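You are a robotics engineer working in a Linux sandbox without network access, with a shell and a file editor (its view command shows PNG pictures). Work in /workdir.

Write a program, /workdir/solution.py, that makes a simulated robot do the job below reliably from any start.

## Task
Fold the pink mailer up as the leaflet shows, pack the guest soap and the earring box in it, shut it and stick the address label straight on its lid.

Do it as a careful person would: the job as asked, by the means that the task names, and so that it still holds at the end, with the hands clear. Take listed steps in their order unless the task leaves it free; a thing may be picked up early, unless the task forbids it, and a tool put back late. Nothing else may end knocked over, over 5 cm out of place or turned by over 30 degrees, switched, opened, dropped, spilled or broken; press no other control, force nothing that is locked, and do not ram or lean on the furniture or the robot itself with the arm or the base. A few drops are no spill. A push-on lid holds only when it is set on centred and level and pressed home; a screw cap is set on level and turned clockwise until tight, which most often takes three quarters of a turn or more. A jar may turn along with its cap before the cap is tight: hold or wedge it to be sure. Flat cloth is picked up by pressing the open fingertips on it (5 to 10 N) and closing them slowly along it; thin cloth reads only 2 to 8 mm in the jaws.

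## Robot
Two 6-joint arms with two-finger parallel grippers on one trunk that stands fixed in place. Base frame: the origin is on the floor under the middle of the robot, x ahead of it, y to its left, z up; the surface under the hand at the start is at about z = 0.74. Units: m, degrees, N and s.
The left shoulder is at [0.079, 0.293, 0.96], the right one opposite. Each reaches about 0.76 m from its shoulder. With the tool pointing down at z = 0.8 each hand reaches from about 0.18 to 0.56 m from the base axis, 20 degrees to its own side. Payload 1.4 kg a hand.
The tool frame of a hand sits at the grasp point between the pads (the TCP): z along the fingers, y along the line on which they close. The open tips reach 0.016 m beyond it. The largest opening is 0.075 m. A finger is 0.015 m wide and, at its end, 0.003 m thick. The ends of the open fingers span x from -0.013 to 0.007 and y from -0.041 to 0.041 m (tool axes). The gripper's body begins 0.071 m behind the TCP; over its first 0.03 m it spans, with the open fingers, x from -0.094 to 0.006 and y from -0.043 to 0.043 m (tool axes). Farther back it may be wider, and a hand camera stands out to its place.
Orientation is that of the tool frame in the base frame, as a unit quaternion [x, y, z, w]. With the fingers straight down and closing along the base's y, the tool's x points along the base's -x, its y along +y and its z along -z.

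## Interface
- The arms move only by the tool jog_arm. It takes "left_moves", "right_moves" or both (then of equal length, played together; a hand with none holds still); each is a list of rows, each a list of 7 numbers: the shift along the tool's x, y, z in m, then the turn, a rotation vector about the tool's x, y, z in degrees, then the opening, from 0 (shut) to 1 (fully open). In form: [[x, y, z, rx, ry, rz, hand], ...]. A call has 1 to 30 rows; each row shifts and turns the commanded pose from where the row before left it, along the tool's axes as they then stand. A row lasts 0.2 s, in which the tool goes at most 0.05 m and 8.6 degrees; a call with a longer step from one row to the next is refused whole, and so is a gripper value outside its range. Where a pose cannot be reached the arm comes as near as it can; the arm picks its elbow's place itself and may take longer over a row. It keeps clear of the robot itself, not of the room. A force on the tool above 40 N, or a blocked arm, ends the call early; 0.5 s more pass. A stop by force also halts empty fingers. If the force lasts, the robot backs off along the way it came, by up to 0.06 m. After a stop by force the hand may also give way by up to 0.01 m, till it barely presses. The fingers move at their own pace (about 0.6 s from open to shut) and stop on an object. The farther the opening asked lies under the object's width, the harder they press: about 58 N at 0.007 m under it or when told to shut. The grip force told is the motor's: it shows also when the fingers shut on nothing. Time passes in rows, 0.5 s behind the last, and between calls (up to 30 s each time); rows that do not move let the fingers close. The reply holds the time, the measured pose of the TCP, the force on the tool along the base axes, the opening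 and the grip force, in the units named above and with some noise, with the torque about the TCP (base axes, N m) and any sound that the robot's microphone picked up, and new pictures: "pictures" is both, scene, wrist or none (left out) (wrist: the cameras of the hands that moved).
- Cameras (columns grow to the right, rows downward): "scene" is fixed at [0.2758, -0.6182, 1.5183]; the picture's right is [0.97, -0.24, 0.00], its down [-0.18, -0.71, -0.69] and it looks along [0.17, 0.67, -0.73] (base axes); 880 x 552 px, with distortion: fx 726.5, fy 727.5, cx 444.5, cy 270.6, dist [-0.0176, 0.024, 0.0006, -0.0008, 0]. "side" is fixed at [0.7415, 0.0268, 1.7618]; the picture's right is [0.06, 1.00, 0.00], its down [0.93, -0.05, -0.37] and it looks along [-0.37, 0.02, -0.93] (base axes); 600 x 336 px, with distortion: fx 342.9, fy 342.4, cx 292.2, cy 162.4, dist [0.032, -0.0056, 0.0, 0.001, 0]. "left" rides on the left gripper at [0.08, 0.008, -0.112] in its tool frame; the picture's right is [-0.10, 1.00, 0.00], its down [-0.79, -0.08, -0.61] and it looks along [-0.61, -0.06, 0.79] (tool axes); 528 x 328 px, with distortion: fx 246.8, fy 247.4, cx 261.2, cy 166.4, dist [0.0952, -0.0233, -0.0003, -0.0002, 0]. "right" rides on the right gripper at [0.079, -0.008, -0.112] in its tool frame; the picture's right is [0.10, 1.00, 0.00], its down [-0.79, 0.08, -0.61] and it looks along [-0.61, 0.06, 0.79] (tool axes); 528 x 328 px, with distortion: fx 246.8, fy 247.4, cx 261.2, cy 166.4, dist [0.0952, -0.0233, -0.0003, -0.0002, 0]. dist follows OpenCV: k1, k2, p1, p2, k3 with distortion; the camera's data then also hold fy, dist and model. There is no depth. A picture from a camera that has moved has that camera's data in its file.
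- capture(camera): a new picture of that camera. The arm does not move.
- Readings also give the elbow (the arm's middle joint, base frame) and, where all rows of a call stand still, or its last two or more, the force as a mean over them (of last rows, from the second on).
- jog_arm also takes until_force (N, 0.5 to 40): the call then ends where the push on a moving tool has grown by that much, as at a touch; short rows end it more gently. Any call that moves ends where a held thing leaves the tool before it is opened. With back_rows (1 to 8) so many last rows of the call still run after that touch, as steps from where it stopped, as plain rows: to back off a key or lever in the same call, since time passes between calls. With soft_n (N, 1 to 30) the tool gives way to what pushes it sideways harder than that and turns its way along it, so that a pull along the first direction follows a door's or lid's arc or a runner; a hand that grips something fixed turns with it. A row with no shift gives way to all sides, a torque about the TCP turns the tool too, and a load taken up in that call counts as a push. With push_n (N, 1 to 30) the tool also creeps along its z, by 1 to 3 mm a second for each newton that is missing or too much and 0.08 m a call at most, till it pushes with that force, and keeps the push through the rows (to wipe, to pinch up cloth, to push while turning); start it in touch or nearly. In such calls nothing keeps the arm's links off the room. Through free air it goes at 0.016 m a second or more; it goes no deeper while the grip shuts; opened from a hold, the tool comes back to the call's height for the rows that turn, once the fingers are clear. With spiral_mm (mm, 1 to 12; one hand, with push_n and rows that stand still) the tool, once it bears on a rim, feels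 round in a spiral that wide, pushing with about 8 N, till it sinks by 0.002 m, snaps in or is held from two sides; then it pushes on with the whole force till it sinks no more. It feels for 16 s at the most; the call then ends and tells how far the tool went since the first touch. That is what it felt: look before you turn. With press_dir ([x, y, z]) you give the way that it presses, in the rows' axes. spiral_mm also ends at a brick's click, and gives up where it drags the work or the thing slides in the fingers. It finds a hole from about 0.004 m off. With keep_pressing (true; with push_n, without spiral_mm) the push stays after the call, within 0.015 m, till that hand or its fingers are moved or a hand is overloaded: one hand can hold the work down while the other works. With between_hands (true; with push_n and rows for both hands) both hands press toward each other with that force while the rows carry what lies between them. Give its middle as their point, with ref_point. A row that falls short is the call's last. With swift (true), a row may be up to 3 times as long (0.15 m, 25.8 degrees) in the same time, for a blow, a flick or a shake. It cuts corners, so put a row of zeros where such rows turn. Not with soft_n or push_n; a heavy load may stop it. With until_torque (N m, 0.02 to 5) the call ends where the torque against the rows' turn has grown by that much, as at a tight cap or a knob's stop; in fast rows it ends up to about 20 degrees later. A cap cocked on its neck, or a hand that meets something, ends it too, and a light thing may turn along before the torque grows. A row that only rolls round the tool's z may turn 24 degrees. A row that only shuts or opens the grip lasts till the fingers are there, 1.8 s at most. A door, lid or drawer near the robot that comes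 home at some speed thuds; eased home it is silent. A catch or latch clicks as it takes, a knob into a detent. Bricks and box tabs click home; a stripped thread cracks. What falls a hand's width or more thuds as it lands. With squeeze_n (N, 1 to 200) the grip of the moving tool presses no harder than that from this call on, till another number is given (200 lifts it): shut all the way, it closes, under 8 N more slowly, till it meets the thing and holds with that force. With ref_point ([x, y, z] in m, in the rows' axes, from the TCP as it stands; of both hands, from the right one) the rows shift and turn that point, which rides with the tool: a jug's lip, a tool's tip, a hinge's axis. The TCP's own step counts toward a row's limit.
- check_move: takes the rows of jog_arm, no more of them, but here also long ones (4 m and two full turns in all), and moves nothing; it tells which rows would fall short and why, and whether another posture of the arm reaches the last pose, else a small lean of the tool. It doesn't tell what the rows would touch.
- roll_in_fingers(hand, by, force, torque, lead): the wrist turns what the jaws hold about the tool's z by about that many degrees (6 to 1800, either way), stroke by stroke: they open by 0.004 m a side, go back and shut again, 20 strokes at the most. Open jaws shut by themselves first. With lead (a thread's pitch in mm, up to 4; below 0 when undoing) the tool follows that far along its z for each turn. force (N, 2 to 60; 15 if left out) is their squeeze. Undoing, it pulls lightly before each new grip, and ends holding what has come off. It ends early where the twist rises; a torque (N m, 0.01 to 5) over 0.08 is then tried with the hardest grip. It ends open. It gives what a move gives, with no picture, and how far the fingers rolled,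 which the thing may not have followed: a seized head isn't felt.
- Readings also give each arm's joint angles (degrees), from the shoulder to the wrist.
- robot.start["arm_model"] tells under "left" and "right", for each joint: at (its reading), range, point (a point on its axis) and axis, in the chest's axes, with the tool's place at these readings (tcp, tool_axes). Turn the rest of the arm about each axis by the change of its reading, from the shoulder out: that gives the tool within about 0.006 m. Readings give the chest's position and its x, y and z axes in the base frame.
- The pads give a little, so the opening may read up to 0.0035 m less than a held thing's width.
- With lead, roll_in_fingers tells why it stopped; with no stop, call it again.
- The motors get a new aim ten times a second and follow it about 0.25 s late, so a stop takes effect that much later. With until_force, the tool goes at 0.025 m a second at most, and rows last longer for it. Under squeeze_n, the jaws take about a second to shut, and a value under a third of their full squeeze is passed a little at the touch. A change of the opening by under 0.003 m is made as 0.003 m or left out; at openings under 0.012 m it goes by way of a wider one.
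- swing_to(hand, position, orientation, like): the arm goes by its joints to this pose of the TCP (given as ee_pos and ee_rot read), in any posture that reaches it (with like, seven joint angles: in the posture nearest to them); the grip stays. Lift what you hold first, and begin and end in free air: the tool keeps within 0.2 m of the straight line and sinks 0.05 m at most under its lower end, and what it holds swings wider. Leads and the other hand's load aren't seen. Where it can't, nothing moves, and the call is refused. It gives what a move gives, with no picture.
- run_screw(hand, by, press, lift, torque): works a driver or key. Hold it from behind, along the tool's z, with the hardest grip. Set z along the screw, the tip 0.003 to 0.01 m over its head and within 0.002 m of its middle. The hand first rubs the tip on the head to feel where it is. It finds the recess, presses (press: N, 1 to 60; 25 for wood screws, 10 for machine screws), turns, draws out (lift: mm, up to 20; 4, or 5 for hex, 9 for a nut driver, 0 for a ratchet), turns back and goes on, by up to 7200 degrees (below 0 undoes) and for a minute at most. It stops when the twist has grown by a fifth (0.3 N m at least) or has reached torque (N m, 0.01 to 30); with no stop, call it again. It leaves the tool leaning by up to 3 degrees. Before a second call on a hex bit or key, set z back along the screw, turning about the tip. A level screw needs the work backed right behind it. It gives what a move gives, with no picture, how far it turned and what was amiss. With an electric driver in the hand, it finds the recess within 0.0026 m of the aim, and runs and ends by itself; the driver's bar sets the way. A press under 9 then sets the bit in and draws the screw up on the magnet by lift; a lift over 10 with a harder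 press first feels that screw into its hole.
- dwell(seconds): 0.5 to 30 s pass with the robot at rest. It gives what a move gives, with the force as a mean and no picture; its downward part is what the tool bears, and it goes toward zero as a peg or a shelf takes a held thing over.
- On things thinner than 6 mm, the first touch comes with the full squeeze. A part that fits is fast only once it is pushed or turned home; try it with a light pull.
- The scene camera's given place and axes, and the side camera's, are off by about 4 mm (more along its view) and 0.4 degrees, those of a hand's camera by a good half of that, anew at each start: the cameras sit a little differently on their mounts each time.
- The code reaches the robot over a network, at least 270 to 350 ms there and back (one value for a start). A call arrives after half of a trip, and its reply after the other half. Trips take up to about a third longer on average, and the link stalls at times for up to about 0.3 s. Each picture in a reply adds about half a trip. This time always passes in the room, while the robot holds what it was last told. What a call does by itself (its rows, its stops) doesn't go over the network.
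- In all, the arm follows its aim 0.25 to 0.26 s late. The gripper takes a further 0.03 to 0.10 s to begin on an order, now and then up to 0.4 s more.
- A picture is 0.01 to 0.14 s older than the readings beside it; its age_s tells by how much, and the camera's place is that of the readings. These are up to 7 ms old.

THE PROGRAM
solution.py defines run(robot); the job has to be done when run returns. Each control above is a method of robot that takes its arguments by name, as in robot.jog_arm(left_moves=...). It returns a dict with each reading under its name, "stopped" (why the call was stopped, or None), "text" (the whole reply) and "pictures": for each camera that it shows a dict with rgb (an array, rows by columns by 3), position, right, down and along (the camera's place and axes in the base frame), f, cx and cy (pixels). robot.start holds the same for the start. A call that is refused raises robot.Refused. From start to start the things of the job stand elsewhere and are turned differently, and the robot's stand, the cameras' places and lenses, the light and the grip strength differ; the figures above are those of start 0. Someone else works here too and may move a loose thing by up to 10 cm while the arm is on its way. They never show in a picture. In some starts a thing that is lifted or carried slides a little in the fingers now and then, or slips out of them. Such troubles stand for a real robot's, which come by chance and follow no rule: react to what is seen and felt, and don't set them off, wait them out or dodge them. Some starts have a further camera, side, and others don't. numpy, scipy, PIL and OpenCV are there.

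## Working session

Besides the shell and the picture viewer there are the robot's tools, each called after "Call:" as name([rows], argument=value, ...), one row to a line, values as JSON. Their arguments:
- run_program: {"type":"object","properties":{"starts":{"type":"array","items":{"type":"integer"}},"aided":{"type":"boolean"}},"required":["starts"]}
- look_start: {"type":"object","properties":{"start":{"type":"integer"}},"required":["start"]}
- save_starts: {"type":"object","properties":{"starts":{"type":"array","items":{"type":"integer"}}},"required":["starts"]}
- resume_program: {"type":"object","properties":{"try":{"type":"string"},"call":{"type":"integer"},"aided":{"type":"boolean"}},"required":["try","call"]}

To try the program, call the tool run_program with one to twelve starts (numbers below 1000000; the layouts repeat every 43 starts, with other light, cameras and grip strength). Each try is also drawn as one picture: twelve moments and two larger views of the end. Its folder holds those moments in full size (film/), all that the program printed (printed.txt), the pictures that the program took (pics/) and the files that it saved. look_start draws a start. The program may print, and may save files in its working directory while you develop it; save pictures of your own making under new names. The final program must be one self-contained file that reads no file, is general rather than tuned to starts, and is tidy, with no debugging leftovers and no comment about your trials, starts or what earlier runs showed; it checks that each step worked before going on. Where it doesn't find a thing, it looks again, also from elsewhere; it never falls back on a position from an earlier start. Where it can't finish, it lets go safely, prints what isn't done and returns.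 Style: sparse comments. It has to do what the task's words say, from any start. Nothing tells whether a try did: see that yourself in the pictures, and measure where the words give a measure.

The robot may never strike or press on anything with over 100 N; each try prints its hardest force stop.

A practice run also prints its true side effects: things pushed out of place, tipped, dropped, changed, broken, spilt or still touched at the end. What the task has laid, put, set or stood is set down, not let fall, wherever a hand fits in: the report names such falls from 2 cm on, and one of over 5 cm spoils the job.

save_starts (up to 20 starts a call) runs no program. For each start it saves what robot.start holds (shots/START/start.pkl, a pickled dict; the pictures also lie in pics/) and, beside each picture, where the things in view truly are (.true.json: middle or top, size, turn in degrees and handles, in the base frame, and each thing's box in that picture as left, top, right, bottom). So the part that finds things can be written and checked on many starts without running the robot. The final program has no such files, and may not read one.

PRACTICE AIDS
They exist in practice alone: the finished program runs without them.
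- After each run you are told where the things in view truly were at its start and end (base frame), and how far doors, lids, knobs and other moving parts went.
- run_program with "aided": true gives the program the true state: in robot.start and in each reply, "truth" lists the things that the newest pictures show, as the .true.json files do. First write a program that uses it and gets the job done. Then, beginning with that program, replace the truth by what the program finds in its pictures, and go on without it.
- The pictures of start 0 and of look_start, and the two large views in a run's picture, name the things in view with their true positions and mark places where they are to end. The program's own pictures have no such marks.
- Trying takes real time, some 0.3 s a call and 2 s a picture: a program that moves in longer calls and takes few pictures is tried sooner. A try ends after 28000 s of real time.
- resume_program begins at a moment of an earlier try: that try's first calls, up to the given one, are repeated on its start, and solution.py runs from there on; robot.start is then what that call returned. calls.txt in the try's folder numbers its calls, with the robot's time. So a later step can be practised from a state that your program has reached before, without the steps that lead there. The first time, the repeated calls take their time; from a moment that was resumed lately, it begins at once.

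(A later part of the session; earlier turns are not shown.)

```bash
cd /workdir; ls; ls dev; wc -l dev/*.py; cat solution.py; sed -n 1,330p dev/core.py
```

```text
dev
out
pics
runs
shots
solution.py
start0
__pycache__
boot.py
common.py
core.py
core_ctx11.py
core_ctx14.py
core_ctx16.py
core_ctx17a.py
core_ctx18a.py
dry.py
events.py
evload.py
evs2.py
evt.py
evt2.py
evt3.py
exp.py
first.py
first_ctx14.py
first_ctx16.py
fric.py
geom.py
harness.py
job.py
job_ctx10.py
job_ctx11.py
job_ctx12.py
job_ctx14.py
job_ctx15.py
job_ctx16.py
job_ctx17a.py
job_ctx18a.py
job_ctx9.py
job_old.py
kfit.py
kin.py
lib.py
lo.sh
local.py
outl.py
pics.py
probe.pkl
replay.py
scan.py
sheet.py
show.py
sim.py
stiff.py
summ.py
synth.py
t_fing.py
t_fing2.py
track_old.py
wfit.py
    10 dev/boot.py
    24 dev/common.py
   921 dev/core.py
   623 dev/core_ctx11.py
   628 dev/core_ctx14.py
   661 dev/core_ctx16.py
   702 dev/core_ctx17a.py
   917 dev/core_ctx18a.py
     5 dev/dry.py
    22 dev/events.py
    17 dev/evload.py
    18 dev/evs2.py
    29 dev/evt.py
    28 dev/evt2.py
    15 dev/evt3.py
    96 dev/exp.py
   102 dev/first.py
   118 dev/first_ctx14.py
    94 dev/first_ctx16.py
    29 dev/fric.py
    26 dev/geom.py
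   124 dev/harness.py
  1229 dev/job.py
   564 dev/job_ctx10.py
   584 dev/job_ctx11.py
   600 dev/job_ctx12.py
   649 dev/job_ctx14.py
   903 dev/job_ctx15.py
   972 dev/job_ctx16.py
   967 dev/job_ctx17a.py
  1210 dev/job_ctx18a.py
   392 dev/job_ctx9.py
   155 dev/job_old.py
    24 dev/kfit.py
    24 dev/kin.py
    74 dev/lib.py
    18 dev/local.py
    59 dev/outl.py
     8 dev/pics.py
    16 dev/replay.py
    30 dev/scan.py
    20 dev/sheet.py
    20 dev/show.py
   143 dev/sim.py
    22 dev/stiff.py
    15 dev/summ.py
    37 dev/synth.py
    26 dev/t_fing.py
    15 dev/t_fing2.py
   156 dev/track_old.py
    35 dev/wfit.py
 14176 total
import sys; sys.path.insert(0,'/workdir/dev')
from first import *
class J(Dev,Job): FORCE=('make_walls','shut','label')
def run(robot): runjob(robot,J,script)
import itertools
import re

import cv2
import numpy as np
from scipy.ndimage import grey_erosion, map_coordinates
from scipy.spatial.transform import Rotation

# Lengths are in mm and angles in degrees. The mailer's frame has its origin on the table under
# the middle of the base, X to the right and Y toward the lid.
HANDS = ("left", "right")
OTHER = {"left": "right", "right": "left"}
SIDE = {"left": -1, "right": 1}
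TABLE = 740.0
X, Y, Z = np.eye(3)
OPEN = 75.0
CARD = 3.0
NEAR, FAR = 170, 760


class Trouble(Exception):
    pass


class Unreachable(Trouble):
    pass


class Blocked(Trouble):
    pass


def vec(*v):
    return np.array(v, float)


def unit(v):
    return np.asarray(v, float) / np.linalg.norm(v)


def sin(a):
    return np.sin(np.radians(a))


def cos(a):
    return np.cos(np.radians(a))


def wrap(a, period=360.0):
    return (a + period / 2) % period - period / 2


def rot(v):
    return cv2.Rodrigues(np.radians(np.asarray(v, float)))[0]


def rotvec(R):
    return np.degrees(cv2.Rodrigues(R)[0].ravel())


def pose(p=(0, 0, 0), R=None):
    T = np.eye(4)
    T[:3, 3] = p
    if R is not None:
        T[:3, :3] = R
    return T


def inv(T):
    return pose(-T[:3, :3].T @ T[:3, 3], T[:3, :3].T)


def at(T, P):
    return np.asarray(P, float) @ T[:3, :3].T + T[:3, 3]


def about(point, v):
    R = rot(v)
    return pose(point - R @ point, R)


def nudge(x):
    return pose(x[:3], rot(x[3:]))


def offset(T):
    return np.r_[T[:3, 3], rotvec(T[:3, :3])]


def blend(A, B, s):
    R = A[:3, :3] @ rot(s * rotvec(A[:3, :3].T @ B[:3, :3]))
    return pose(A[:3, 3] + s * (B[:3, 3] - A[:3, 3]), R)


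def flat_pose(x, y, yaw):
    return pose((x, y, TABLE), rot((0, 0, yaw)))


def yaw_of(T):
    return np.degrees(np.arctan2(T[1, 0], T[0, 0]))


def climb(score, P, steps, turn):
    """Shifts and turns a pose on the table, in ever smaller steps, while its score rises."""
    for step in steps:
        moves = [np.eye(4)] + [nudge(sign * step * e) for e in np.diag(vec(1, 1, 0, 0, 0, turn))[[0, 1, 5]] for sign in (1, -1)]
        for _ in range(6):
            best = np.argmax([score(P @ move) for move in moves])
            P = P @ moves[best]
            if not best:
                break
    return P


def carried(T):
    """Turns a small shift and turn in T's frame into the same motion in T's parent frame."""
    R = T[:3, :3]
    A = np.zeros((6, 6))
    A[:3, :3] = A[3:, 3:] = R
    A[:3, 3:] = np.cross(T[:3, 3], R.T).T * np.pi / 180
    return A


# ---------------------------------------------------------------- the blank

def make_panels():
    def mirrored(half):
        return half + [(-x, y) for x, y in half[::-1] if x]

    def strip(a, b, ya, yb):
        return [(a, -ya), (b, -yb), (b, yb), (a, ya)]

    panels = {
        "base": (None, (0, 51.5), -X, strip(-93.3, 93.3, 51.5, 51.5)),
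        "front": ("base", (0, -51.5), -X, mirrored(
            [(0, -102), (7, -105), (10, -112), (90, -112), (90, -51.5)])),
        "back": (None, (0, 51.5), X, mirrored([(90, 51.5), (90, 112.4)])),
        "lid": ("back", (0, 112.4), X, mirrored([(82.1, 112.4), (82.1, 212.1)])),
        "tuck": ("lid", (0, 212.1), X, mirrored([(79, 212.1), (79, 250), (74, 262), (62, 267)])),
    }
    ear = [(90, 54), (135, 54), (139, 58), (139, 94), (114, 109), (90, 110)]
    wing = [(82.1, 113), (100, 118), (120, 133), (135, 158), (135, 188), (82.1, 205)]
    for hand, s in SIDE.items():
        for name, parent, x, shape in (
                ("front ear", "front", 90, [(a, -b) for a, b in ear[::-1]]),
                ("back ear", "back", 90, ear),
                ("wing", "lid", 82.1, wing),
                ("wall", "base", 93.3, strip(93.3, 154.3, 52, 52)),
                ("top", hand + " wall", 154.3, strip(154.3, 161.1, 50, 50)),
                ("inner", hand + " top", 161.1, strip(161.1, 221, 48, 46))):
            panels[f"{hand} {name}"] = (parent, (s * x, 0), -s * Y, [(s * a, b) for a, b in shape[::s]])
    return panels


PANELS = make_panels()


def panel_poses(angles):
    """Each panel's pose. The angles of base and back wall count from the table, the others from their parent."""
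    T = {}
    for name, (parent, point, axis, _) in PANELS.items():
        T[name] = T.get(parent, np.eye(4)) @ about(vec(*point, CARD / 2), axis * angles.get(name, 0.0))
    return T


def panel_rim(shape, step=4.0, trim=3.0):
    P = np.c_[shape, np.full(len(shape), CARD)]
    rim = []
    for a, b in zip(P, np.roll(P, -1, 0)):
        t = unit(b - a)
        rim += [(a + t * s, t, np.cross(t, Z)) for s in np.arange(trim, np.linalg.norm(b - a) - trim + 1, step)]
    return np.array(rim)


def blank_outline():
    shapes = [np.array(panel[3], np.float32) for panel in PANELS.values()]
    rim, owner = [], []
    for name, panel in PANELS.items():
        for point in panel_rim(panel[3]):
            if all(cv2.pointPolygonTest(s, tuple((point[0] + 5 * point[2])[:2]), False) < 0 for s in shapes):
                rim.append(point)
                owner.append(name)
    return np.array(rim), np.array(owner)


def make_atlas():
    atlas = np.full((600, 600), -1, np.int8)
    for k, panel in enumerate(PANELS.values()):
        cv2.fillPoly(atlas, [np.round(np.array(panel[3]) + 299.5).astype(np.int32)], k)
    return atlas


def lineage(name):
    return [name] + lineage(PANELS[name][0]) if name else []


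OUTLINE, OWNER = blank_outline()
NAMES = list(PANELS)
ATLAS = make_atlas()
RIMS = [panel_rim(panel[3], 8, 4) for panel in PANELS.values()]
RIM, RIM_PANEL = np.concatenate(RIMS), np.repeat(range(len(RIMS)), [len(rim) for rim in RIMS])
SWINGS = np.array([[hinge in lineage(name) for hinge in NAMES] for name in NAMES])
ROOTS = [NAMES.index("base"), NAMES.index("back")]
HINGES = np.array([(vec(*point, CARD / 2), axis) for _, point, axis, _ in PANELS.values()])


def panel_frames(M, angles):
    return M @ np.array(list(panel_poses(angles).values()))


def eyes(frames):
    """The camera's place in each panel's frame, and the height of the face that it sees."""
    eye = -np.einsum("...ji,...j->...i", frames[..., :3, :3], frames[..., :3, 3])
    return eye, CARD * (eye[..., 2] > CARD / 2)


def depths(frames, panels, rays):
    """How far along each of a camera's rays each panel lies."""
    eye, face = (a.astype(np.float32) for a in eyes(frames))
    d = frames[..., :3, :3].swapaxes(-1, -2).astype(np.float32) @ rays.T.astype(np.float32)
    s = (face - eye[..., 2])[..., None] / (d[..., 2, :] + 1e-9)
    x, y = (np.clip(s * d[..., i, :] + (eye[..., i, None] + 300), 0, 599).astype(np.int32) for i in (0, 1))
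    return np.where((ATLAS[y, x] == np.reshape(panels, (-1, 1))) & (s > 0), s, np.inf)


def first_hit(frames, rays):
    """The panel that each ray meets first, or -1."""
    s = depths(frames, range(len(frames)), rays)
    return np.where(np.isfinite(s.min(0)), s.argmin(0), -1)


# Silhouette of an open finger (tool frame): its outer edge, then the far edge of its inner face.
FINGER_EDGES = ([(7, 55.3, -38), (7, 49.3, -24), (7, 43.9, -10), (7, 41.7, 4), (7, 40.5, 10)],
                [(-7.8, 37.5, 12), (-18.2, 37.5, 0), (-27, 37.5, -14), (-37.5, 37.5, -30)])
FINGER_END = (5.4, 38.7, 16)
TIP = vec(-1, 0, 16)
CARD_TINT = vec(5.32, 5.04, 5.07)


# ---------------------------------------------------------------- pictures

class View:
    """A picture, with its colours taken relative to the flat card's (tint)."""

    def __init__(self, picture, tint=CARD_TINT):
        self.rgb = np.ascontiguousarray(picture["rgb"])
        axes = np.stack([picture["right"], picture["down"], picture["along"]], 1)
        self.T = pose(1000 * np.asarray(picture["position"]), Rotation.from_matrix(axes).as_matrix())
        self.focal = vec(picture["f"], picture.get("fy", picture["f"]))
        self.centre = vec(picture["cx"], picture["cy"])
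        self.dist = list(picture.get("dist", [0.0] * 5))
        self.log = np.log(cv2.GaussianBlur(self.rgb.astype(np.float32), (0, 0), 0.7) + 12) - np.float32(tint)
        self.light, green, blue = cv2.split(self.log)
        self.red, self.pink = self.light - green, blue - green
        self.magenta = self.red + 0.55 * self.pink + 0.15
        self.card = np.where(self.rgb[..., 0] > 247, np.maximum(self.magenta, self.pink + 0.12), self.magenta)
        self.shown = np.clip(np.maximum((self.light + 0.85) / 0.2, self.card / 0.05 - 0.6), 0, 1) * (self.rgb[..., 1] < 244)

    def colour(self, kind):
        """A picture that is above zero where it shows that kind of thing."""
        if kind == "card":
            return self.card
        if kind == "wood":
            return np.minimum(0.09 - abs(self.red + 0.12), -0.23 - self.pink)
        white = np.minimum(self.pink + 0.19, self.red + 0.42)
        if kind == "paper":
            return np.minimum(white, self.light + 0.75)
        if kind == "earring box":
            image = np.minimum(-0.33 - self.magenta, self.pink + 0.27)
        elif kind == "guest soap":
            image = np.minimum(np.maximum(-0.455 - self.pink, -0.245 - self.magenta), -0.22 - self.pink)
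        else:
            image = np.minimum(np.minimum(white, -0.06 - self.magenta), self.light + 0.45)
        return cv2.morphologyEx(image, cv2.MORPH_CLOSE, np.ones((7, 7), np.uint8))

    def marks(self, kind):
        """+1 on that kind of thing, -1 on anything else, 0 where it is too dark or bright to tell."""
        return np.where(self.colour(kind) > 0, 1, -self.shown).astype(np.float32)

    def pixels(self, P):
        """Projects points given in the camera's frame."""
        z = np.maximum(P[..., 2], 1e-3)
        x, y = P[..., 0] / z, P[..., 1] / z
        k1, k2, p1, p2, k3 = self.dist
        r2 = np.minimum(x * x + y * y, 2.2)
        g = 1 + r2 * (k1 + r2 * (k2 + r2 * k3))
        u = np.stack([x * g + 2 * p1 * x * y + p2 * (r2 + 2 * x * x),
                      y * g + 2 * p2 * x * y + p1 * (r2 + 2 * y * y)], -1)
        return np.clip(u * self.focal + self.centre, -1e4, 1e4)

    def project(self, P):
        return self.pixels(at(inv(self.T), P))

    def sample(self, image, u):
        return map_coordinates(image, [u[..., 1], u[..., 0]], order=1, cval=np.nan)

    def from_above(self, image, grid):
        u = self.project(grid).astype(np.float32)
        return cv2.remap(image, u[..., 0], u[..., 1], cv2.INTER_LINEAR, borderValue=(np.nan,) * 4)

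    def edges(self, T, rim, reach, image, shown):
        """Seeks where the image drops across each rim point (place, tangent, outward). T leads to the camera's frame."""
        Q = at(T, rim[:, 0])
        u = self.pixels(Q)
        n = (self.pixels(at(T, rim[:, 0] + rim[:, 1])) - u)[:, ::-1] * (1, -1)
        n *= np.sign(((self.pixels(at(T, rim[:, 0] + rim[:, 2])) - u) * n).sum(1))[:, None]
        n /= np.linalg.norm(n, axis=1)[:, None] + 1e-9
        s = np.arange(-reach - 2, reach + 2.01, 0.5)
        line = u[:, None] + n[:, None] * s[:, None]
        level, shown = self.sample(image, line), self.sample(shown, line)
        drop = np.nan_to_num((level[:, :-8] - level[:, 8:]) * np.minimum(shown[:, :-8], shown[:, 8:]))
        peak = drop.max(1)
        near = abs(np.arange(drop.shape[1]) - drop.argmax(1)[:, None]) < 7
        w = np.clip(drop - 0.6 * peak[:, None], 0, None) * near
        miss = w @ s[4:-4] / (w.sum(1) + 1e-9)
        slope = np.stack([((self.pixels(at(nudge(e * 0.05), Q)) - u) * n).sum(1) / 0.05 for e in np.eye(6)], 1)
        return miss, slope, (peak > 0.15) & (abs(miss) < reach - 0.6)

    def fit(self, T, rim, reaches, spread, fingers=False):
        """Refines T. Returns it, its information matrix in the camera's frame and the points that agree."""
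        image, shown = self.card, self.shown
        if fingers:
            image, shown = -0.62 * np.exp(np.minimum(self.log.mean(2), -0.1)), np.ones_like(shown)
        prior, T0 = np.diag(1 / np.asarray(spread, float) ** 2), T
        for reach in reaches:
            miss, slope, found = self.edges(T, rim, reach, image, shown)
            gone = offset(T @ inv(T0))
            x = np.zeros(6)
            for _ in range(6):
                w = found / (1 + ((miss - slope @ x) / max(reach / 5, 0.5)) ** 2) / max(reach / 4, 1) ** 2
```

```bash
cd /workdir; sed -n 330,921p dev/core.py
```

```text
                w = found / (1 + ((miss - slope @ x) / max(reach / 5, 0.5)) ** 2) / max(reach / 4, 1) ** 2
                info = slope.T @ (slope * w[:, None])
                x = np.linalg.solve(info + prior, slope.T @ (w * miss) - prior @ gone)
            T = nudge(x) @ T
        return T, info, found & (abs(miss - slope @ x) < 1.2)


def trial_angles(name):
    if name in ("base", "back", "lid"):
        return np.arange(-12 * (name == "lid"), 36 if name == "base" else 97, 4)
    return np.arange(-49 * ("front ear" in name), 120, 7)


class Sight:
    """A picture prepared for following the mailer. Its camera may be off by spread (mm, degrees)."""

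    def __init__(self, view, spread):
        self.view, self.T, self.spread = view, view.T, np.repeat(spread, 3)
        self.near = view.T[2, 3] < TABLE + 500
        outer = (view.red - view.pink + 0.12 * view.light) / 0.15
        self.layers = cv2.merge([np.clip(view.card / 0.12, -1, 1), outer, view.light / 0.3, view.shown])
        cell = 6
        coarse = cv2.blur(self.layers, (3, 3))[cell // 2::cell, cell // 2::cell]
        u = np.stack(np.meshgrid(*(np.arange(n) * cell + cell // 2 for n in coarse.shape[1::-1])), -1)
        rays = cv2.undistortPoints(((u - view.centre) / view.focal).reshape(-1, 1, 2), np.eye(3), np.array(view.dist))[:, 0]
        card, _, _, shown = coarse.reshape(-1, 4).T
        self.rays, self.card = np.c_[rays, np.ones(len(rays))][shown > 0.8], card[shown > 0.8]

    def covered(self, frames):
        return first_hit(inv(self.T) @ frames, self.rays) >= 0

    def edges(self, frames, reach):
        """For the rim points in view: which, where, the way across the edge, its miss (px) and a weight."""
        frames = inv(self.T) @ frames
        F = frames[RIM_PANEL]
        rim = RIM.copy()
        rim[:, 0, 2] = eyes(frames)[1][RIM_PANEL]
        Q, along, outward = (rim @ F[:, :3, :3].swapaxes(1, 2)).swapaxes(0, 1)
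        Q = Q + F[:, :3, 3]
        across = np.cross(along, Q)
        across /= np.linalg.norm(across, axis=1)[:, None]
        slant = (across * outward).sum(1)
        across *= np.sign(slant)[:, None]
        u = self.view.pixels(Q)
        k = np.flatnonzero((abs(slant) > 0.2) & (Q[:, 2] > 40) & (abs(u - self.view.centre) < self.view.centre - 3).all(1))
        inside, outside = first_hit(frames, np.r_[Q[k] - 2 * outward[k], Q[k] + 5 * across[k]]).reshape(2, -1)
        alike = (outside >= 0) & ((frames[outside, :3, 2] * F[k, :3, 2]).sum(1) > 0.85)
        keep = (inside == RIM_PANEL[k]) & ~alike
        k, free = k[keep], outside[keep] < 0
        if not len(k):
            return k, Q[k], Q[k], np.zeros(0), np.zeros(0), 0
        Q, u = Q[k], u[k]
        scale = np.linalg.norm(Q, axis=1)[:, None] / self.view.focal[0]
        s = np.arange(-reach - 2.0, reach + 2.1)
        line = (u[:, None] + (self.view.pixels(Q + across[k] * scale) - u)[:, None] * s[:, None]).astype(np.float32)
        profile = cv2.remap(self.layers, line[..., 0], line[..., 1], cv2.INTER_LINEAR)
        inner, outer = (profile[:, :-4] + profile[:, 1:-3]) / 2, (profile[:, 3:-1] + profile[:, 4:]) / 2
        step = inner - outer
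        strength = np.maximum(step[..., 0] / 1.5, ~free[:, None] * np.tanh(np.hypot(step[..., 1], step[..., 2])) * 0.8)
        strength *= (inner[..., 0] > 0) * np.minimum(inner[..., 3], outer[..., 3])
        s = s[2:-2]
        best = (strength * (1 - 0.4 * abs(s) / reach)).argmax(1)
        peak = strength[np.arange(len(k)), best]
        w = np.clip(strength - 0.6 * peak[:, None], 0, None) * (abs(s - s[best, None]) < 3)
        miss = w @ s / (w.sum(1) + 1e-9)
        weight = np.clip(2.5 * peak - 0.6, 0, 1) * (abs(miss) < reach - 0.5)
        return k, Q, across[k] / scale, miss, weight, profile[..., 3].min(1).sum()


class Tracker:
    """Fits the mailer's place and the angles of its creases, of which only the loose ones give much, to pictures."""

    def __init__(self, sights, M, angles, loose):
        self.sights, self.M, self.M0 = sights, M, M
        self.angles = np.array([angles[name] for name in NAMES], float)
        self.expected = self.angles.copy()
        self.leeway = np.array([8 if name in loose else 1.2 for name in NAMES])
        for sight in sights:
            sight.T = sight.view.T

    def frames(self):
        return panel_frames(self.M, dict(zip(NAMES, self.angles)))

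    def hinges(self, frames):
        points, axes = (frames[:, :3, :3] @ HINGES.swapaxes(1, 2)).transpose(2, 0, 1)
        return points + frames[:, :3, 3], axes

    def refine(self, reaches):
        n = 3 + len(NAMES)
        sigma = np.concatenate([(12, 12, 4), self.leeway] + [sight.spread for sight in self.sights])
        for reach in reaches:
            frames, rows, misses, weights = self.frames(), [], [], []
            points, axes = self.hinges(frames)
            for i, sight in enumerate(self.sights):
                k, Q, g, miss, weight, _ = sight.edges(frames, reach)
                P, G = at(sight.T, Q), g @ sight.T[:3, :3].T
                J = np.zeros((len(k), len(sigma)))
                J[:, :2] = G @ self.M[:3, :2]
                J[:, 2] = np.radians(np.cross(P - self.M[:3, 3], G)[:, 2])
                J[:, 3:n] = np.radians(np.cross(P, G) @ axes.T - G @ np.cross(axes, points).T) * SWINGS[RIM_PANEL[k]]
                J[:, n + 6 * i:n + 6 * i + 6] = -np.c_[g, np.radians(np.cross(Q, g))]
                noise = np.sqrt(0.5 + 0.6 * (g * g).sum(1) + (reach / 6) ** 2)
                rows.append(J / noise[:, None])
                misses.append(miss / noise)
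                weights.append(weight)
            J, miss, weight = map(np.concatenate, (rows, misses, weights))
            gone = np.concatenate([offset(inv(self.M0) @ self.M)[[0, 1, 5]], self.angles - self.expected]
                                  + [offset(inv(sight.view.T) @ sight.T) for sight in self.sights])
            x = np.zeros(len(sigma))
            for width in (4, 3, 2, 1.5, 1.2, 1.2):
                w = weight / (1 + ((miss - J @ x) / width) ** 2) ** 2 / 3
                H = J.T @ (J * w[:, None]) + np.diag(sigma ** -2)
                x = np.linalg.solve(H, J.T @ (w * miss) - gone / sigma ** 2)
            self.M = self.M @ nudge(vec(x[0], x[1], 0, 0, 0, x[2]))
            self.angles += x[3:n]
            self.angles[ROOTS] = np.maximum(self.angles[ROOTS], 0)
            for sight, shift in zip(self.sights, x[n:].reshape(-1, 6)):
                sight.T = sight.T @ nudge(shift)
        self.seen = np.sqrt(np.diag(np.linalg.inv(H)))[3:n] < 4.5

    def score(self, M, angles, edges=True):
        frames, total = panel_frames(M, dict(zip(NAMES, angles))), 0
        for sight in self.sights:
            total += sight.card[sight.covered(frames)].sum()
            if edges:
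                *_, miss, weight, shown = sight.edges(frames, 4)
                total += 1.5 * weight @ np.exp(-miss ** 2 / 12) - 0.6 * shown
        return total

    def search(self, starts):
        """Moves the mailer to where it covers most card."""
        cover = lambda M: self.score(M, self.angles, False)
        self.M = self.M0 = max((climb(cover, M, (64, 32, 16, 8), 0.4) for M in starts), key=cover)

    def rethink(self, name):
        """Takes another angle for a crease if it fits clearly better."""
        h = NAMES.index(name)
        values = np.r_[self.angles[h], trial_angles(name)]
        scores = np.array([self.score(self.M, np.where(np.arange(len(NAMES)) == h, a, self.angles)) for a in values])
        best = (scores - 5 * np.minimum(abs(values - values[0]) / 20, 1)).argmax()
        self.angles[h] = self.expected[h] = values[best]
        if best:
            self.leeway[h] = 8
        return best > 0

    def follow(self, unsure):
        """Returns the share of the rim in view that is found on an edge."""
        self.refine((22, 14, 8, 5))
        for _ in range(2):
            changed = [self.rethink(name) for name in NAMES if name in unsure]
            self.refine((12, 8, 5, 3) if any(changed) else (3, 3))
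            if not any(changed) or len(changed) < 2:
                break
        self.angles = np.where(self.seen & (self.leeway > 2), self.angles, self.expected)
        found = [sight.edges(self.frames(), 4)[3:] for sight in self.sights if sight.near]
        return min((weight @ np.exp(-miss ** 2 / 12) + 15) / (shown + 25) for miss, weight, shown in found)


def finger_rim():
    rim = []
    for edge, outward in zip(FINGER_EDGES, (Y, -Y)):
        edge = np.array(edge, float)
        for a, b in zip(edge[:-1], edge[1:]):
            rim += [(a + s * (b - a), unit(b - a), outward) for s in (0.2, 0.5, 0.8)]
    rim = np.array(rim + [(FINGER_END, Y, Z)] * 3)
    return np.concatenate([rim, rim * (1, -1, 1)])


FINGERS = finger_rim()


# ---------------------------------------------------------------- arms

class Arm:
    JOINTS = [0, 1, 3, 4, 5, 6]
    STIFFNESS = vec(270, 400, 300, 17, 14, 9)

    def __init__(self, model, chest):
        pick = lambda key: np.array(model[key], float)[self.JOINTS]
        self.home, self.limits = pick("at"), pick("range")
        self.points = at(chest, 1000 * pick("point"))
        self.axes = np.array([chest[:3, :3] @ unit(a) for a in pick("axis")])
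        axes = Rotation.from_matrix(np.array(model["tool_axes"]).T).as_matrix()
        self.tool = chest @ pose(1000 * np.array(model["tcp"]), axes)
        self.error = np.zeros(6)
        self.mount = np.eye(4)

    def chain(self, q):
        T, points, axes = np.eye(4), [], []
        for p, a, turn in zip(self.points, self.axes, q - self.home):
            points.append(at(T, p))
            axes.append(T[:3, :3] @ a)
            T = T @ about(p, a * turn)
        return T @ self.tool, np.array(points), np.array(axes)

    def forward(self, q):
        return self.chain(q)[0]

    def guess(self, T):
        wrist = at(T, (-43, 0, -167))[:2] - self.points[0, :2]
        heading = np.degrees(np.arctan2(wrist[1], wrist[0]))
        roll = wrap(np.degrees(np.arctan2(-T[1, 0], -T[0, 0])) - heading)
        sense = np.sign(self.axes[0, 2])
        return vec(sense * heading, 35, 80, 50, 90, -sense * np.clip(roll, -110, 110))

    def solve(self, T, near=None):
        for q in ([] if near is None else [near]) + [self.guess(T)]:
            for _ in range(30):
                C, points, axes = self.chain(q)
                e = np.r_[T[:3, 3] - C[:3, 3], 3 * rotvec(T[:3, :3] @ C[:3, :3].T)]
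                if e @ e < 0.003:
                    return q
                J = np.c_[np.radians(np.cross(axes, C[:3, 3] - points)), 3 * axes].T
                dq = np.linalg.solve(J.T @ J + 0.002 * np.eye(6), J.T @ e)
                q = np.clip(q + dq * min(1, 25 / abs(dq).max()), self.limits[:, 0] - 6, self.limits[:, 1] + 6)
        raise Unreachable("a pose is out of reach")

    def joints_for(self, T, near=None, margin=0.5):
        """The joint readings at which the tool truly is at T."""
        q = self.solve(T, near) - self.error
        if (q < self.limits[:, 0] + margin).any() or (q > self.limits[:, 1] - margin).any():
            raise Unreachable("a pose lies beyond a joint's range")
        return q

    def room(self, q):
        """How far the wrist, the gripper and its camera stay from the robot's own base."""
        T, points, _ = self.chain(q)
        parts = np.r_[points[3:], at(T, [(88, 0, -124), (-72, 24, -93), (-72, -24, -93)])]
        beyond = np.maximum(parts[:, [0, 2]] - (180, 863), 0)
        return (np.linalg.norm(beyond, axis=1) - (38, 36, 33, 20, 24, 24)).min()

    def hull(self, q):
        """Balls (centres, radii) that cover the hand and the forearm."""
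        T, points, _ = self.chain(q)
        hand = np.array([(-1, 0, 12, 6), (-12, 0, -20, 18), (-18, 0, -55, 28), (-55, 0, -60, 24), (88, 0, -124, 20),
                         (40, 0, -124, 10), (-43, 0, -120, 33), *((x, y, -93, 24) for x in (-16, -72) for y in (-24, 24))])
        links = [a + s * (b - a) for a, b in zip(points[2:], points[3:]) for s in (0.25, 0.5, 0.75, 1)]
        return np.r_[at(T, hand[:, :3]), links], np.r_[hand[:, 3], [37] * len(links)]

    def strain(self, q, force, tip, moment):
        """How far the soft joints' aim has to lead for the tool's tip to exert that force and moment."""
        T, points, axes = self.chain(q + self.error)
        return np.degrees((np.cross(axes, at(T, tip) - points) @ force / 1000 + axes @ moment) / self.STIFFNESS)

    def truly(self, q, reading):
        return self.forward(q + self.error) @ inv(self.forward(q)) @ reading


class Calibration:
    """Finds each arm's joint errors and camera seat from its pictures of the blank and of its own fingers."""

    def __init__(self, arms):
        self.arms = arms
        self.seat = {h: (np.diag([1 / 2.3 ** 2] * 3 + [1 / 0.3 ** 2] * 3), np.zeros(6)) for h in HANDS}
        self.sights, self.places, self.priors = [], [], []

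    def new_place(self, M, spread):
        self.places.append(M)
        self.priors.append((M, 1 / np.asarray(spread, float) ** 2))

    def add_fingers(self, hand, view, reading):
        T0 = inv(view.T) @ reading
        T, info, good = view.fit(T0, FINGERS, (9, 5, 3), [2.3] * 3 + [0.3] * 3, fingers=True)
        if good.sum() > 20:
            H, b = self.seat[hand]
            self.seat[hand] = (H + info / 8, b + info / 8 @ offset(T0 @ inv(T)))

    def add(self, hand, q, given, T, info):
        floor = carried(pose((0, 0, 130)))
        floor = floor @ np.diag([0.6 ** 2] * 3 + [0.2 ** 2] * 3) @ floor.T
        weight = np.linalg.inv(np.linalg.inv(info / 6 + 1e-6 * np.eye(6)) + floor)
        self.sights.append((hand, q, given, T, weight, len(self.places) - 1))

    def solve(self):
        size = 25 + 3 * len(self.places)
        for turn_no in range(4):
            H, b = np.zeros((size, size)), np.zeros(size)
            for k, hand in enumerate(HANDS):
                arm, (seat, pull) = self.arms[hand], self.seat[hand]
                joints, mount = slice(12 * k, 12 * k + 6), slice(12 * k + 6, 12 * k + 12)
                H[joints, joints] = np.diag(1 / vec(1, 2, 2.5, 3, 3, 3) ** 2)
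                b[joints] = -H[joints, joints] @ arm.error
                H[mount, mount] = seat
                b[mount] = pull - seat @ offset(arm.mount)
            H[24, 24] = 1 / 1.5 ** 2
            b[24] = (TABLE - self.places[0][2, 3]) * H[24, 24]
            for i, (M, (M0, weight)) in enumerate(zip(self.places, self.priors)):
                place = slice(25 + 3 * i, 28 + 3 * i)
                H[place, place] = np.diag(weight)
                b[place] = weight * offset(inv(M) @ M0)[[0, 1, 5]]
            self.misfit = []
            for hand, q, given, T, weight, i in self.sights:
                arm, k = self.arms[hand], HANDS.index(hand)
                C = arm.truly(q, given) @ arm.mount
                _, points, axes = arm.chain(q + arm.error)
                local = carried(inv(C))
                J = np.zeros((6, size))
                J[:, 12 * k:12 * k + 6] = local @ np.c_[np.radians(np.cross(points, axes)), axes].T
                J[:, 12 * k + 6:12 * k + 12] = np.eye(6)
                J[:, [25 + 3 * i, 26 + 3 * i, 27 + 3 * i, 24]] = -carried(inv(C) @ self.places[i])[:, [0, 1, 5, 2]]
                e = offset(inv(C) @ self.places[i] @ inv(T))
                self.misfit.append(e @ weight @ e)
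                if turn_no > 1:
                    weight = weight / (1 + self.misfit[-1] / 25)
                H += J.T @ weight @ J
                b += J.T @ weight @ e
            x = np.linalg.solve(H, b)
            for k, hand in enumerate(HANDS):
                self.arms[hand].error = self.arms[hand].error + x[12 * k:12 * k + 6]
                self.arms[hand].mount = self.arms[hand].mount @ nudge(x[12 * k + 6:12 * k + 12])
            for i, (dx, dy, turn) in enumerate(x[25:].reshape(-1, 3)):
                self.places[i] = self.places[i] @ nudge(vec(dx, dy, x[24], 0, 0, turn))
        return self.places[-1]


def table_grid(centre, half, cell, height):
    x = np.arange(-half, half + cell / 2, cell)
    gx, gy = np.meshgrid(centre[0] + x, centre[1] + x)
    return np.stack([gx, gy, np.full_like(gx, TABLE + height)], -1)


def rectangle(x, y):
    return [(-x, -y), (x, -y), (x, y), (-x, y)]


def evidence(view, kind, grid, height=0):
    """Per cell of the grid, whether a block of that kind and height stands there."""
    marks = view.marks(kind)
    return np.min([np.nan_to_num(view.from_above(marks, grid + z * Z)) for z in {0, height}], 0)


def match(seen, grid, shapes, yaws, border=20):
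    """The best score and pose of the shapes on a map of evidence."""
    cell = grid[0, 1, 0] - grid[0, 0, 0]
    half = int((max(np.linalg.norm(shape, axis=1).max() for shape in shapes) + border) / cell) + 1
    padded = np.pad(seen, half).astype(np.float32)
    best = (-np.inf,)
    for yaw in yaws:
        mask = np.zeros((2 * half + 1,) * 2, np.uint8)
        R = rot((0, 0, yaw))[:2, :2]
        for shape in shapes:
            cv2.fillPoly(mask, [np.round(16 * (np.array(shape) @ R.T / cell + half)).astype(np.int32)], 1, shift=4)
        ring = cv2.dilate(mask, np.ones((int(2 * border / cell) | 1,) * 2, np.uint8))
        score = cv2.matchTemplate(padded, 2.0 * mask.astype(np.float32) - ring, cv2.TM_CCORR) / ring.sum()
        j, i = np.unravel_index(score.argmax(), score.shape)
        if score[j, i] > best[0]:
            best = (score[j, i], flat_pose(*grid[j, i, :2], yaw))
    return best


def find_block(views, kind, size, base, centre, half, yaws=range(0, 180, 10)):
    """The score and pose of a block of that kind and size, standing at height base within half of centre."""
    grid, shape = table_grid(centre, half + 50, 4, base), rectangle(size[0] / 2, size[1] / 2)
    seen = np.array([evidence(view, kind, grid, size[2]) for view in views])
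    seen = np.clip((seen + 0.5 * (seen > 0)).sum(0), -1, 1)
    seen[(grid[..., 0] > FAR) | (grid[..., 0] < NEAR)] = -1
    score, P = match(seen, grid, [shape], yaws, 10)
    corners = [(x, y, base + z) for x, y in shape for z in (0, size[2])]
    views = [(view, view.marks(kind)) for view in views if np.nan_to_num(view.sample(view.marks(kind), view.project(at(P, [Z * (base + size[2])])))) > 0]

    def overlap(P):
        total = 0
        for view, marks in views:
            outline = cv2.convexHull(np.round(16 * view.project(at(P, corners))).astype(np.int32))
            total += marks[cv2.fillConvexPoly(np.zeros(marks.shape, np.uint8), outline, 1, shift=4) > 0].sum()
        return total

    return score, climb(overlap, P, (3, 1.5, 0.7), 1.5)


def table_edge(views):
    """The x of the table's near edge."""
    grid = table_grid((540, 0), 420, 5, 0)[:, :73]
    wood, card = (np.array([evidence(view, kind, grid) for view in views]) for kind in ("wood", "card"))
    votes = (np.where(wood > 0, 1, 0.6 * wood) * (card < 0) - 0.04).sum((0, 1))
    return grid[0, np.cumsum(votes).argmin(), 0]


def match_blank(view, grid, yaws):
    return match(evidence(view, "card", grid), grid, [panel[3] for panel in PANELS.values()], yaws)


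# ---------------------------------------------------------------- moving

def facing(point, body):
    """Tool axes with the fingers along point and the gripper's body, opposite its camera, toward body."""
    z = unit(point)
    x = unit(z * (z @ body) - body)
    return np.c_[x, np.cross(z, x), z]


def leaning(*tilts):
    """The fingers' direction: down, tilted by each (direction, angle)."""
    return unit(sum((np.asarray(d) * sin(a) / cos(a) for d, a in tilts), -Z))


def finger_tip(R, side, gap, x=-1.0):
    """The end of the inner face of the finger that lies toward side."""
    return vec(x, np.sign(R[:, 1] @ side) * gap / 2, 16)


def placed(M, p, R, tip=TIP):
    return M @ pose(np.asarray(p, float) - R @ tip, R)


class Rig:
    def __init__(self, robot):
        self.robot = robot
        self.reply = robot.start
        axes = Rotation.from_matrix(np.array(self.reply["chest axes"]).T).as_matrix()
        chest = pose(1000 * np.array(self.reply["chest position"]), axes)
        self.arms = {h: Arm(self.reply["arm_model"][h], chest) for h in HANDS}
        self.aim = {h: self.reading(h) for h in HANDS}
        self.gap = {h: OPEN for h in HANDS}
        self.adrift = set()
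        self.clicks = 0
        self.tints = {}
        self.floor = dict.fromkeys(HANDS, 0.0)

    def reading(self, hand):
        return pose(1000 * np.array(self.reply[hand + "_ee_pos"]),
                    Rotation.from_quat(self.reply[hand + "_ee_rot"]).as_matrix())

    def joints(self, hand):
        return np.array(self.reply[hand + "_joint angles"], float)[Arm.JOINTS]

    def width(self, hand):
        return 1000 * self.reply[hand + "_width"]

    def tool(self, hand):
        return self.arms[hand].truly(self.joints(hand), self.reading(hand))

    def command(self, hand, T, force=(0, 0, 0), tip=TIP, moment=(0, 0, 0)):
        arm = self.arms[hand]
        q = arm.joints_for(T, self.joints(hand))
        lead = arm.strain(q, force, tip, moment)
        while abs(lead).max() > 0.5 and arm.room(q + lead) < 3:
            lead *= 0.85
        return arm.forward(q + lead)

    def reaches(self, hand, *poses, room=5):
        arm = self.arms[hand]
        try:
            for T in poses:
                q = arm.joints_for(T, margin=3)
                arm.solve(pose(8 * unit(T[:3, 3] - arm.points[1])) @ T, q)
                if arm.room(q) < room or q[2] > 148:
                    return False
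        except Unreachable:
            return False
        return True

    def balls(self, hand, T):
        return self.arms[hand].hull(self.arms[hand].joints_for(T))

    def apart(self, left, right):
        """The clearance between the arms with their tools at these poses."""
        (a, ra), (b, rb) = self.balls("left", left), self.balls("right", right)
        return (np.linalg.norm(a[:, None] - b, axis=2) - ra[:, None] - rb).min()

    def eased(self, hand, T, most=40):
        """T, with the fingers leaning away from or toward the shoulder as far as is needed to reach it."""
        tip = at(T, TIP)
        outward = unit((tip - self.arms[hand].points[0]) * (1, 1, 0))
        for lean in sorted(range(-most, most + 1, 4), key=lambda a: abs(a - 1)):
            leant = about(tip, np.cross(outward, Z) * lean) @ T
            if self.reaches(hand, leant):
                return leant
        raise Unreachable("a place is out of reach")

    def play(self, paths, gaps=None, rest=0, pictures="none", **options):
        """Runs rows of commanded poses. Returns False if a held thing left the fingers on the way."""
        gaps = gaps or {}
        paths = {h: list(paths.get(h) or [self.aim[h]]) for h in HANDS if h in paths or h in gaps}
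        count = max(len(p) for p in [*paths.values(), *map(np.atleast_1d, gaps.values())]) + rest
        pad = lambda items: list(items) + [items[-1]] * (count - len(items))
        paths = {h: pad(p) for h, p in paths.items()}
        gaps = {h: pad(np.atleast_1d(gaps.get(h, self.gap[h]))) for h in paths}
        done, kept = 0, True
        while done < count:
            part, rows = {}, {}
            for h, path in paths.items():
                part[h] = [self.aim[h]]
                for T in path[done:done + 30]:
                    d = offset(inv(part[h][-1]) @ T)
                    share = min(1, 49 / (np.linalg.norm(d[:3]) + 1e-9), 8.5 / (np.linalg.norm(d[3:]) + 1e-9))
                    part[h].append(part[h][-1] @ nudge(share * d))
                steps = [offset(inv(a) @ b) / (1000, 1000, 1000, 1, 1, 1) for a, b in zip(part[h], part[h][1:])]
                rows[h + "_moves"] = [[*map(float, s), float(np.clip(g / OPEN, 0, 1))]
                                      for s, g in zip(steps, gaps[h][done:])]
            row = min(count - done, 30)
            self.reply = self.robot.jog_arm(**rows, pictures=pictures if done + row == count else "none", **options)
            self.clicks += "click" in str(self.reply.get("heard", ""))
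            why = self.reply["stopped"] or "".join(str(v) for k, v in self.reply.items() if "out of reach" in k)
            named = re.search(r"row (\d+)", why)
            row = min(row, int(named.group(1))) if named else row
            done += row
            for h in paths:
                self.gap[h] = gaps[h][done - 1]
                self.aim[h] = self.reading(h) if why else part[h][row]
            if why:
                self.adrift |= set(HANDS)
                kept = False
                if "left the tool" not in why:
                    raise Blocked(why)
        return kept

    def settle(self):
        """After a stop the commanded pose is known only roughly; a swing in free air sets it anew."""
        for hand in sorted(self.adrift):
            T = self.aim[hand]
            try:
                self.reply = self.robot.swing_to(
                    hand=hand, position=list(T[:3, 3] / 1000), like=list(self.reply[hand + "_joint angles"]),
                    orientation=list(Rotation.from_matrix(T[:3, :3]).as_quat()))
            except self.robot.Refused:
                continue
            self.adrift.discard(hand)

    def line(self, hand, commands, step=35.0, turn=8.0, start=None):
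        path, last = [], self.aim[hand] if start is None else start
        for T in commands:
            d = offset(inv(last) @ T)
            n = max(1, int(np.ceil(max(np.linalg.norm(d[:3]) / step, np.linalg.norm(d[3:]) / turn) - 1e-6)))
            path += [blend(last, T, (i + 1) / n) for i in range(n)]
            last = T
        return path

    def route(self, hand, poses, step=35.0, turn=8.0, start=None):
        return self.line(hand, [self.command(hand, T) for T in poses], step, turn, start)

    def move(self, hand, poses, gap=None, step=35.0, **options):
        return self.play({hand: self.route(hand, poses, step)}, None if gap is None else {hand: gap}, **options)

    def swing(self, hand, T, start=None):
        """Rows to T on which the tool goes straight and the wrist rolls the way that its range allows."""
        arm = self.arms[hand]
        start = self.aim[hand] if start is None else start
        a, b = arm.solve(start, self.joints(hand)), arm.joints_for(T)
        end = arm.forward(b)
        for n in range(1, 80):
            d = offset(inv(start) @ end)
            if n < max(np.linalg.norm(d[:3]) / 45, np.linalg.norm(d[3:]) / 8.3):
                continue
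            path = [start] + [arm.forward(a + (b - a) * (i + 1) / n) for i in range(n)]
            for i, P in enumerate(path[1:]):
                P[2, 3] = max(P[2, 3], start[2, 3] + (end[2, 3] - start[2, 3]) * (i + 1) / n - 3)
            steps = np.array([offset(inv(p) @ q) for p, q in zip(path, path[1:])])
            if np.linalg.norm(steps[:, :3], axis=1).max() < 48 and np.linalg.norm(steps[:, 3:], axis=1).max() < 8.5:
                return path[1:]
        raise Unreachable("no way to a pose")

    def rise(self, hand, height, step=30.0):
        lack = height - at(self.tool(hand), TIP)[2]
        if lack < 8:
            return []
        try:
            return self.route(hand, [self.eased(hand, pose(Z * lack) @ self.tool(hand))], step)
        except Unreachable:
            return self.line(hand, [pose(Z * lack) @ self.reading(hand)], step)

    def cross(self, hand, T, height, step=30.0, start=None):
        """Rows across at a clear height and down to T."""
        above = self.eased(hand, pose(Z * max(0, height - at(T, TIP)[2])) @ T)
        path = self.swing(hand, above, start)
        return path if np.allclose(above, T) else path + self.route(hand, [T], step, start=path[-1])

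    def view(self, camera):
        pictures = self.reply.setdefault("pictures", {})
        if camera not in pictures:
            pictures[camera] = self.robot.capture(camera=camera)["pictures"][camera]
        return View(pictures[camera], self.tints.get(camera, CARD_TINT))

    def balance(self, camera, M):
        """Learns a camera's tint from the blank at M and the table round it."""
        view, colours = self.look(camera), []
        for kind, beyond, shade in (("card", -15, 0), ("wood", 15, vec(-0.04, 0.08, -0.26))):
            u = view.project(at(M, OUTLINE[:, 0] + beyond * OUTLINE[:, 2]))
            u = u[(view.sample(view.colour(kind), u) > 0) & (view.sample(view.rgb[..., 0].astype(float), u) < 238)]
            colours += list(np.stack([view.sample(view.log[..., i], u) for i in range(3)], 1) - shade)
        if len(colours) > 30:
            self.tints[camera] = self.tints.get(camera, CARD_TINT) + np.median(colours - np.mean(colours, 1)[:, None], 0)

    def look(self, camera):
        """A picture with its camera's true place."""
        view = self.view(camera)
        if camera in HANDS:
            view.T = self.camera(camera, view)
        return view

    def camera(self, hand, view):
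        return self.arms[hand].truly(self.joints(hand), view.T) @ self.arms[hand].mount
```

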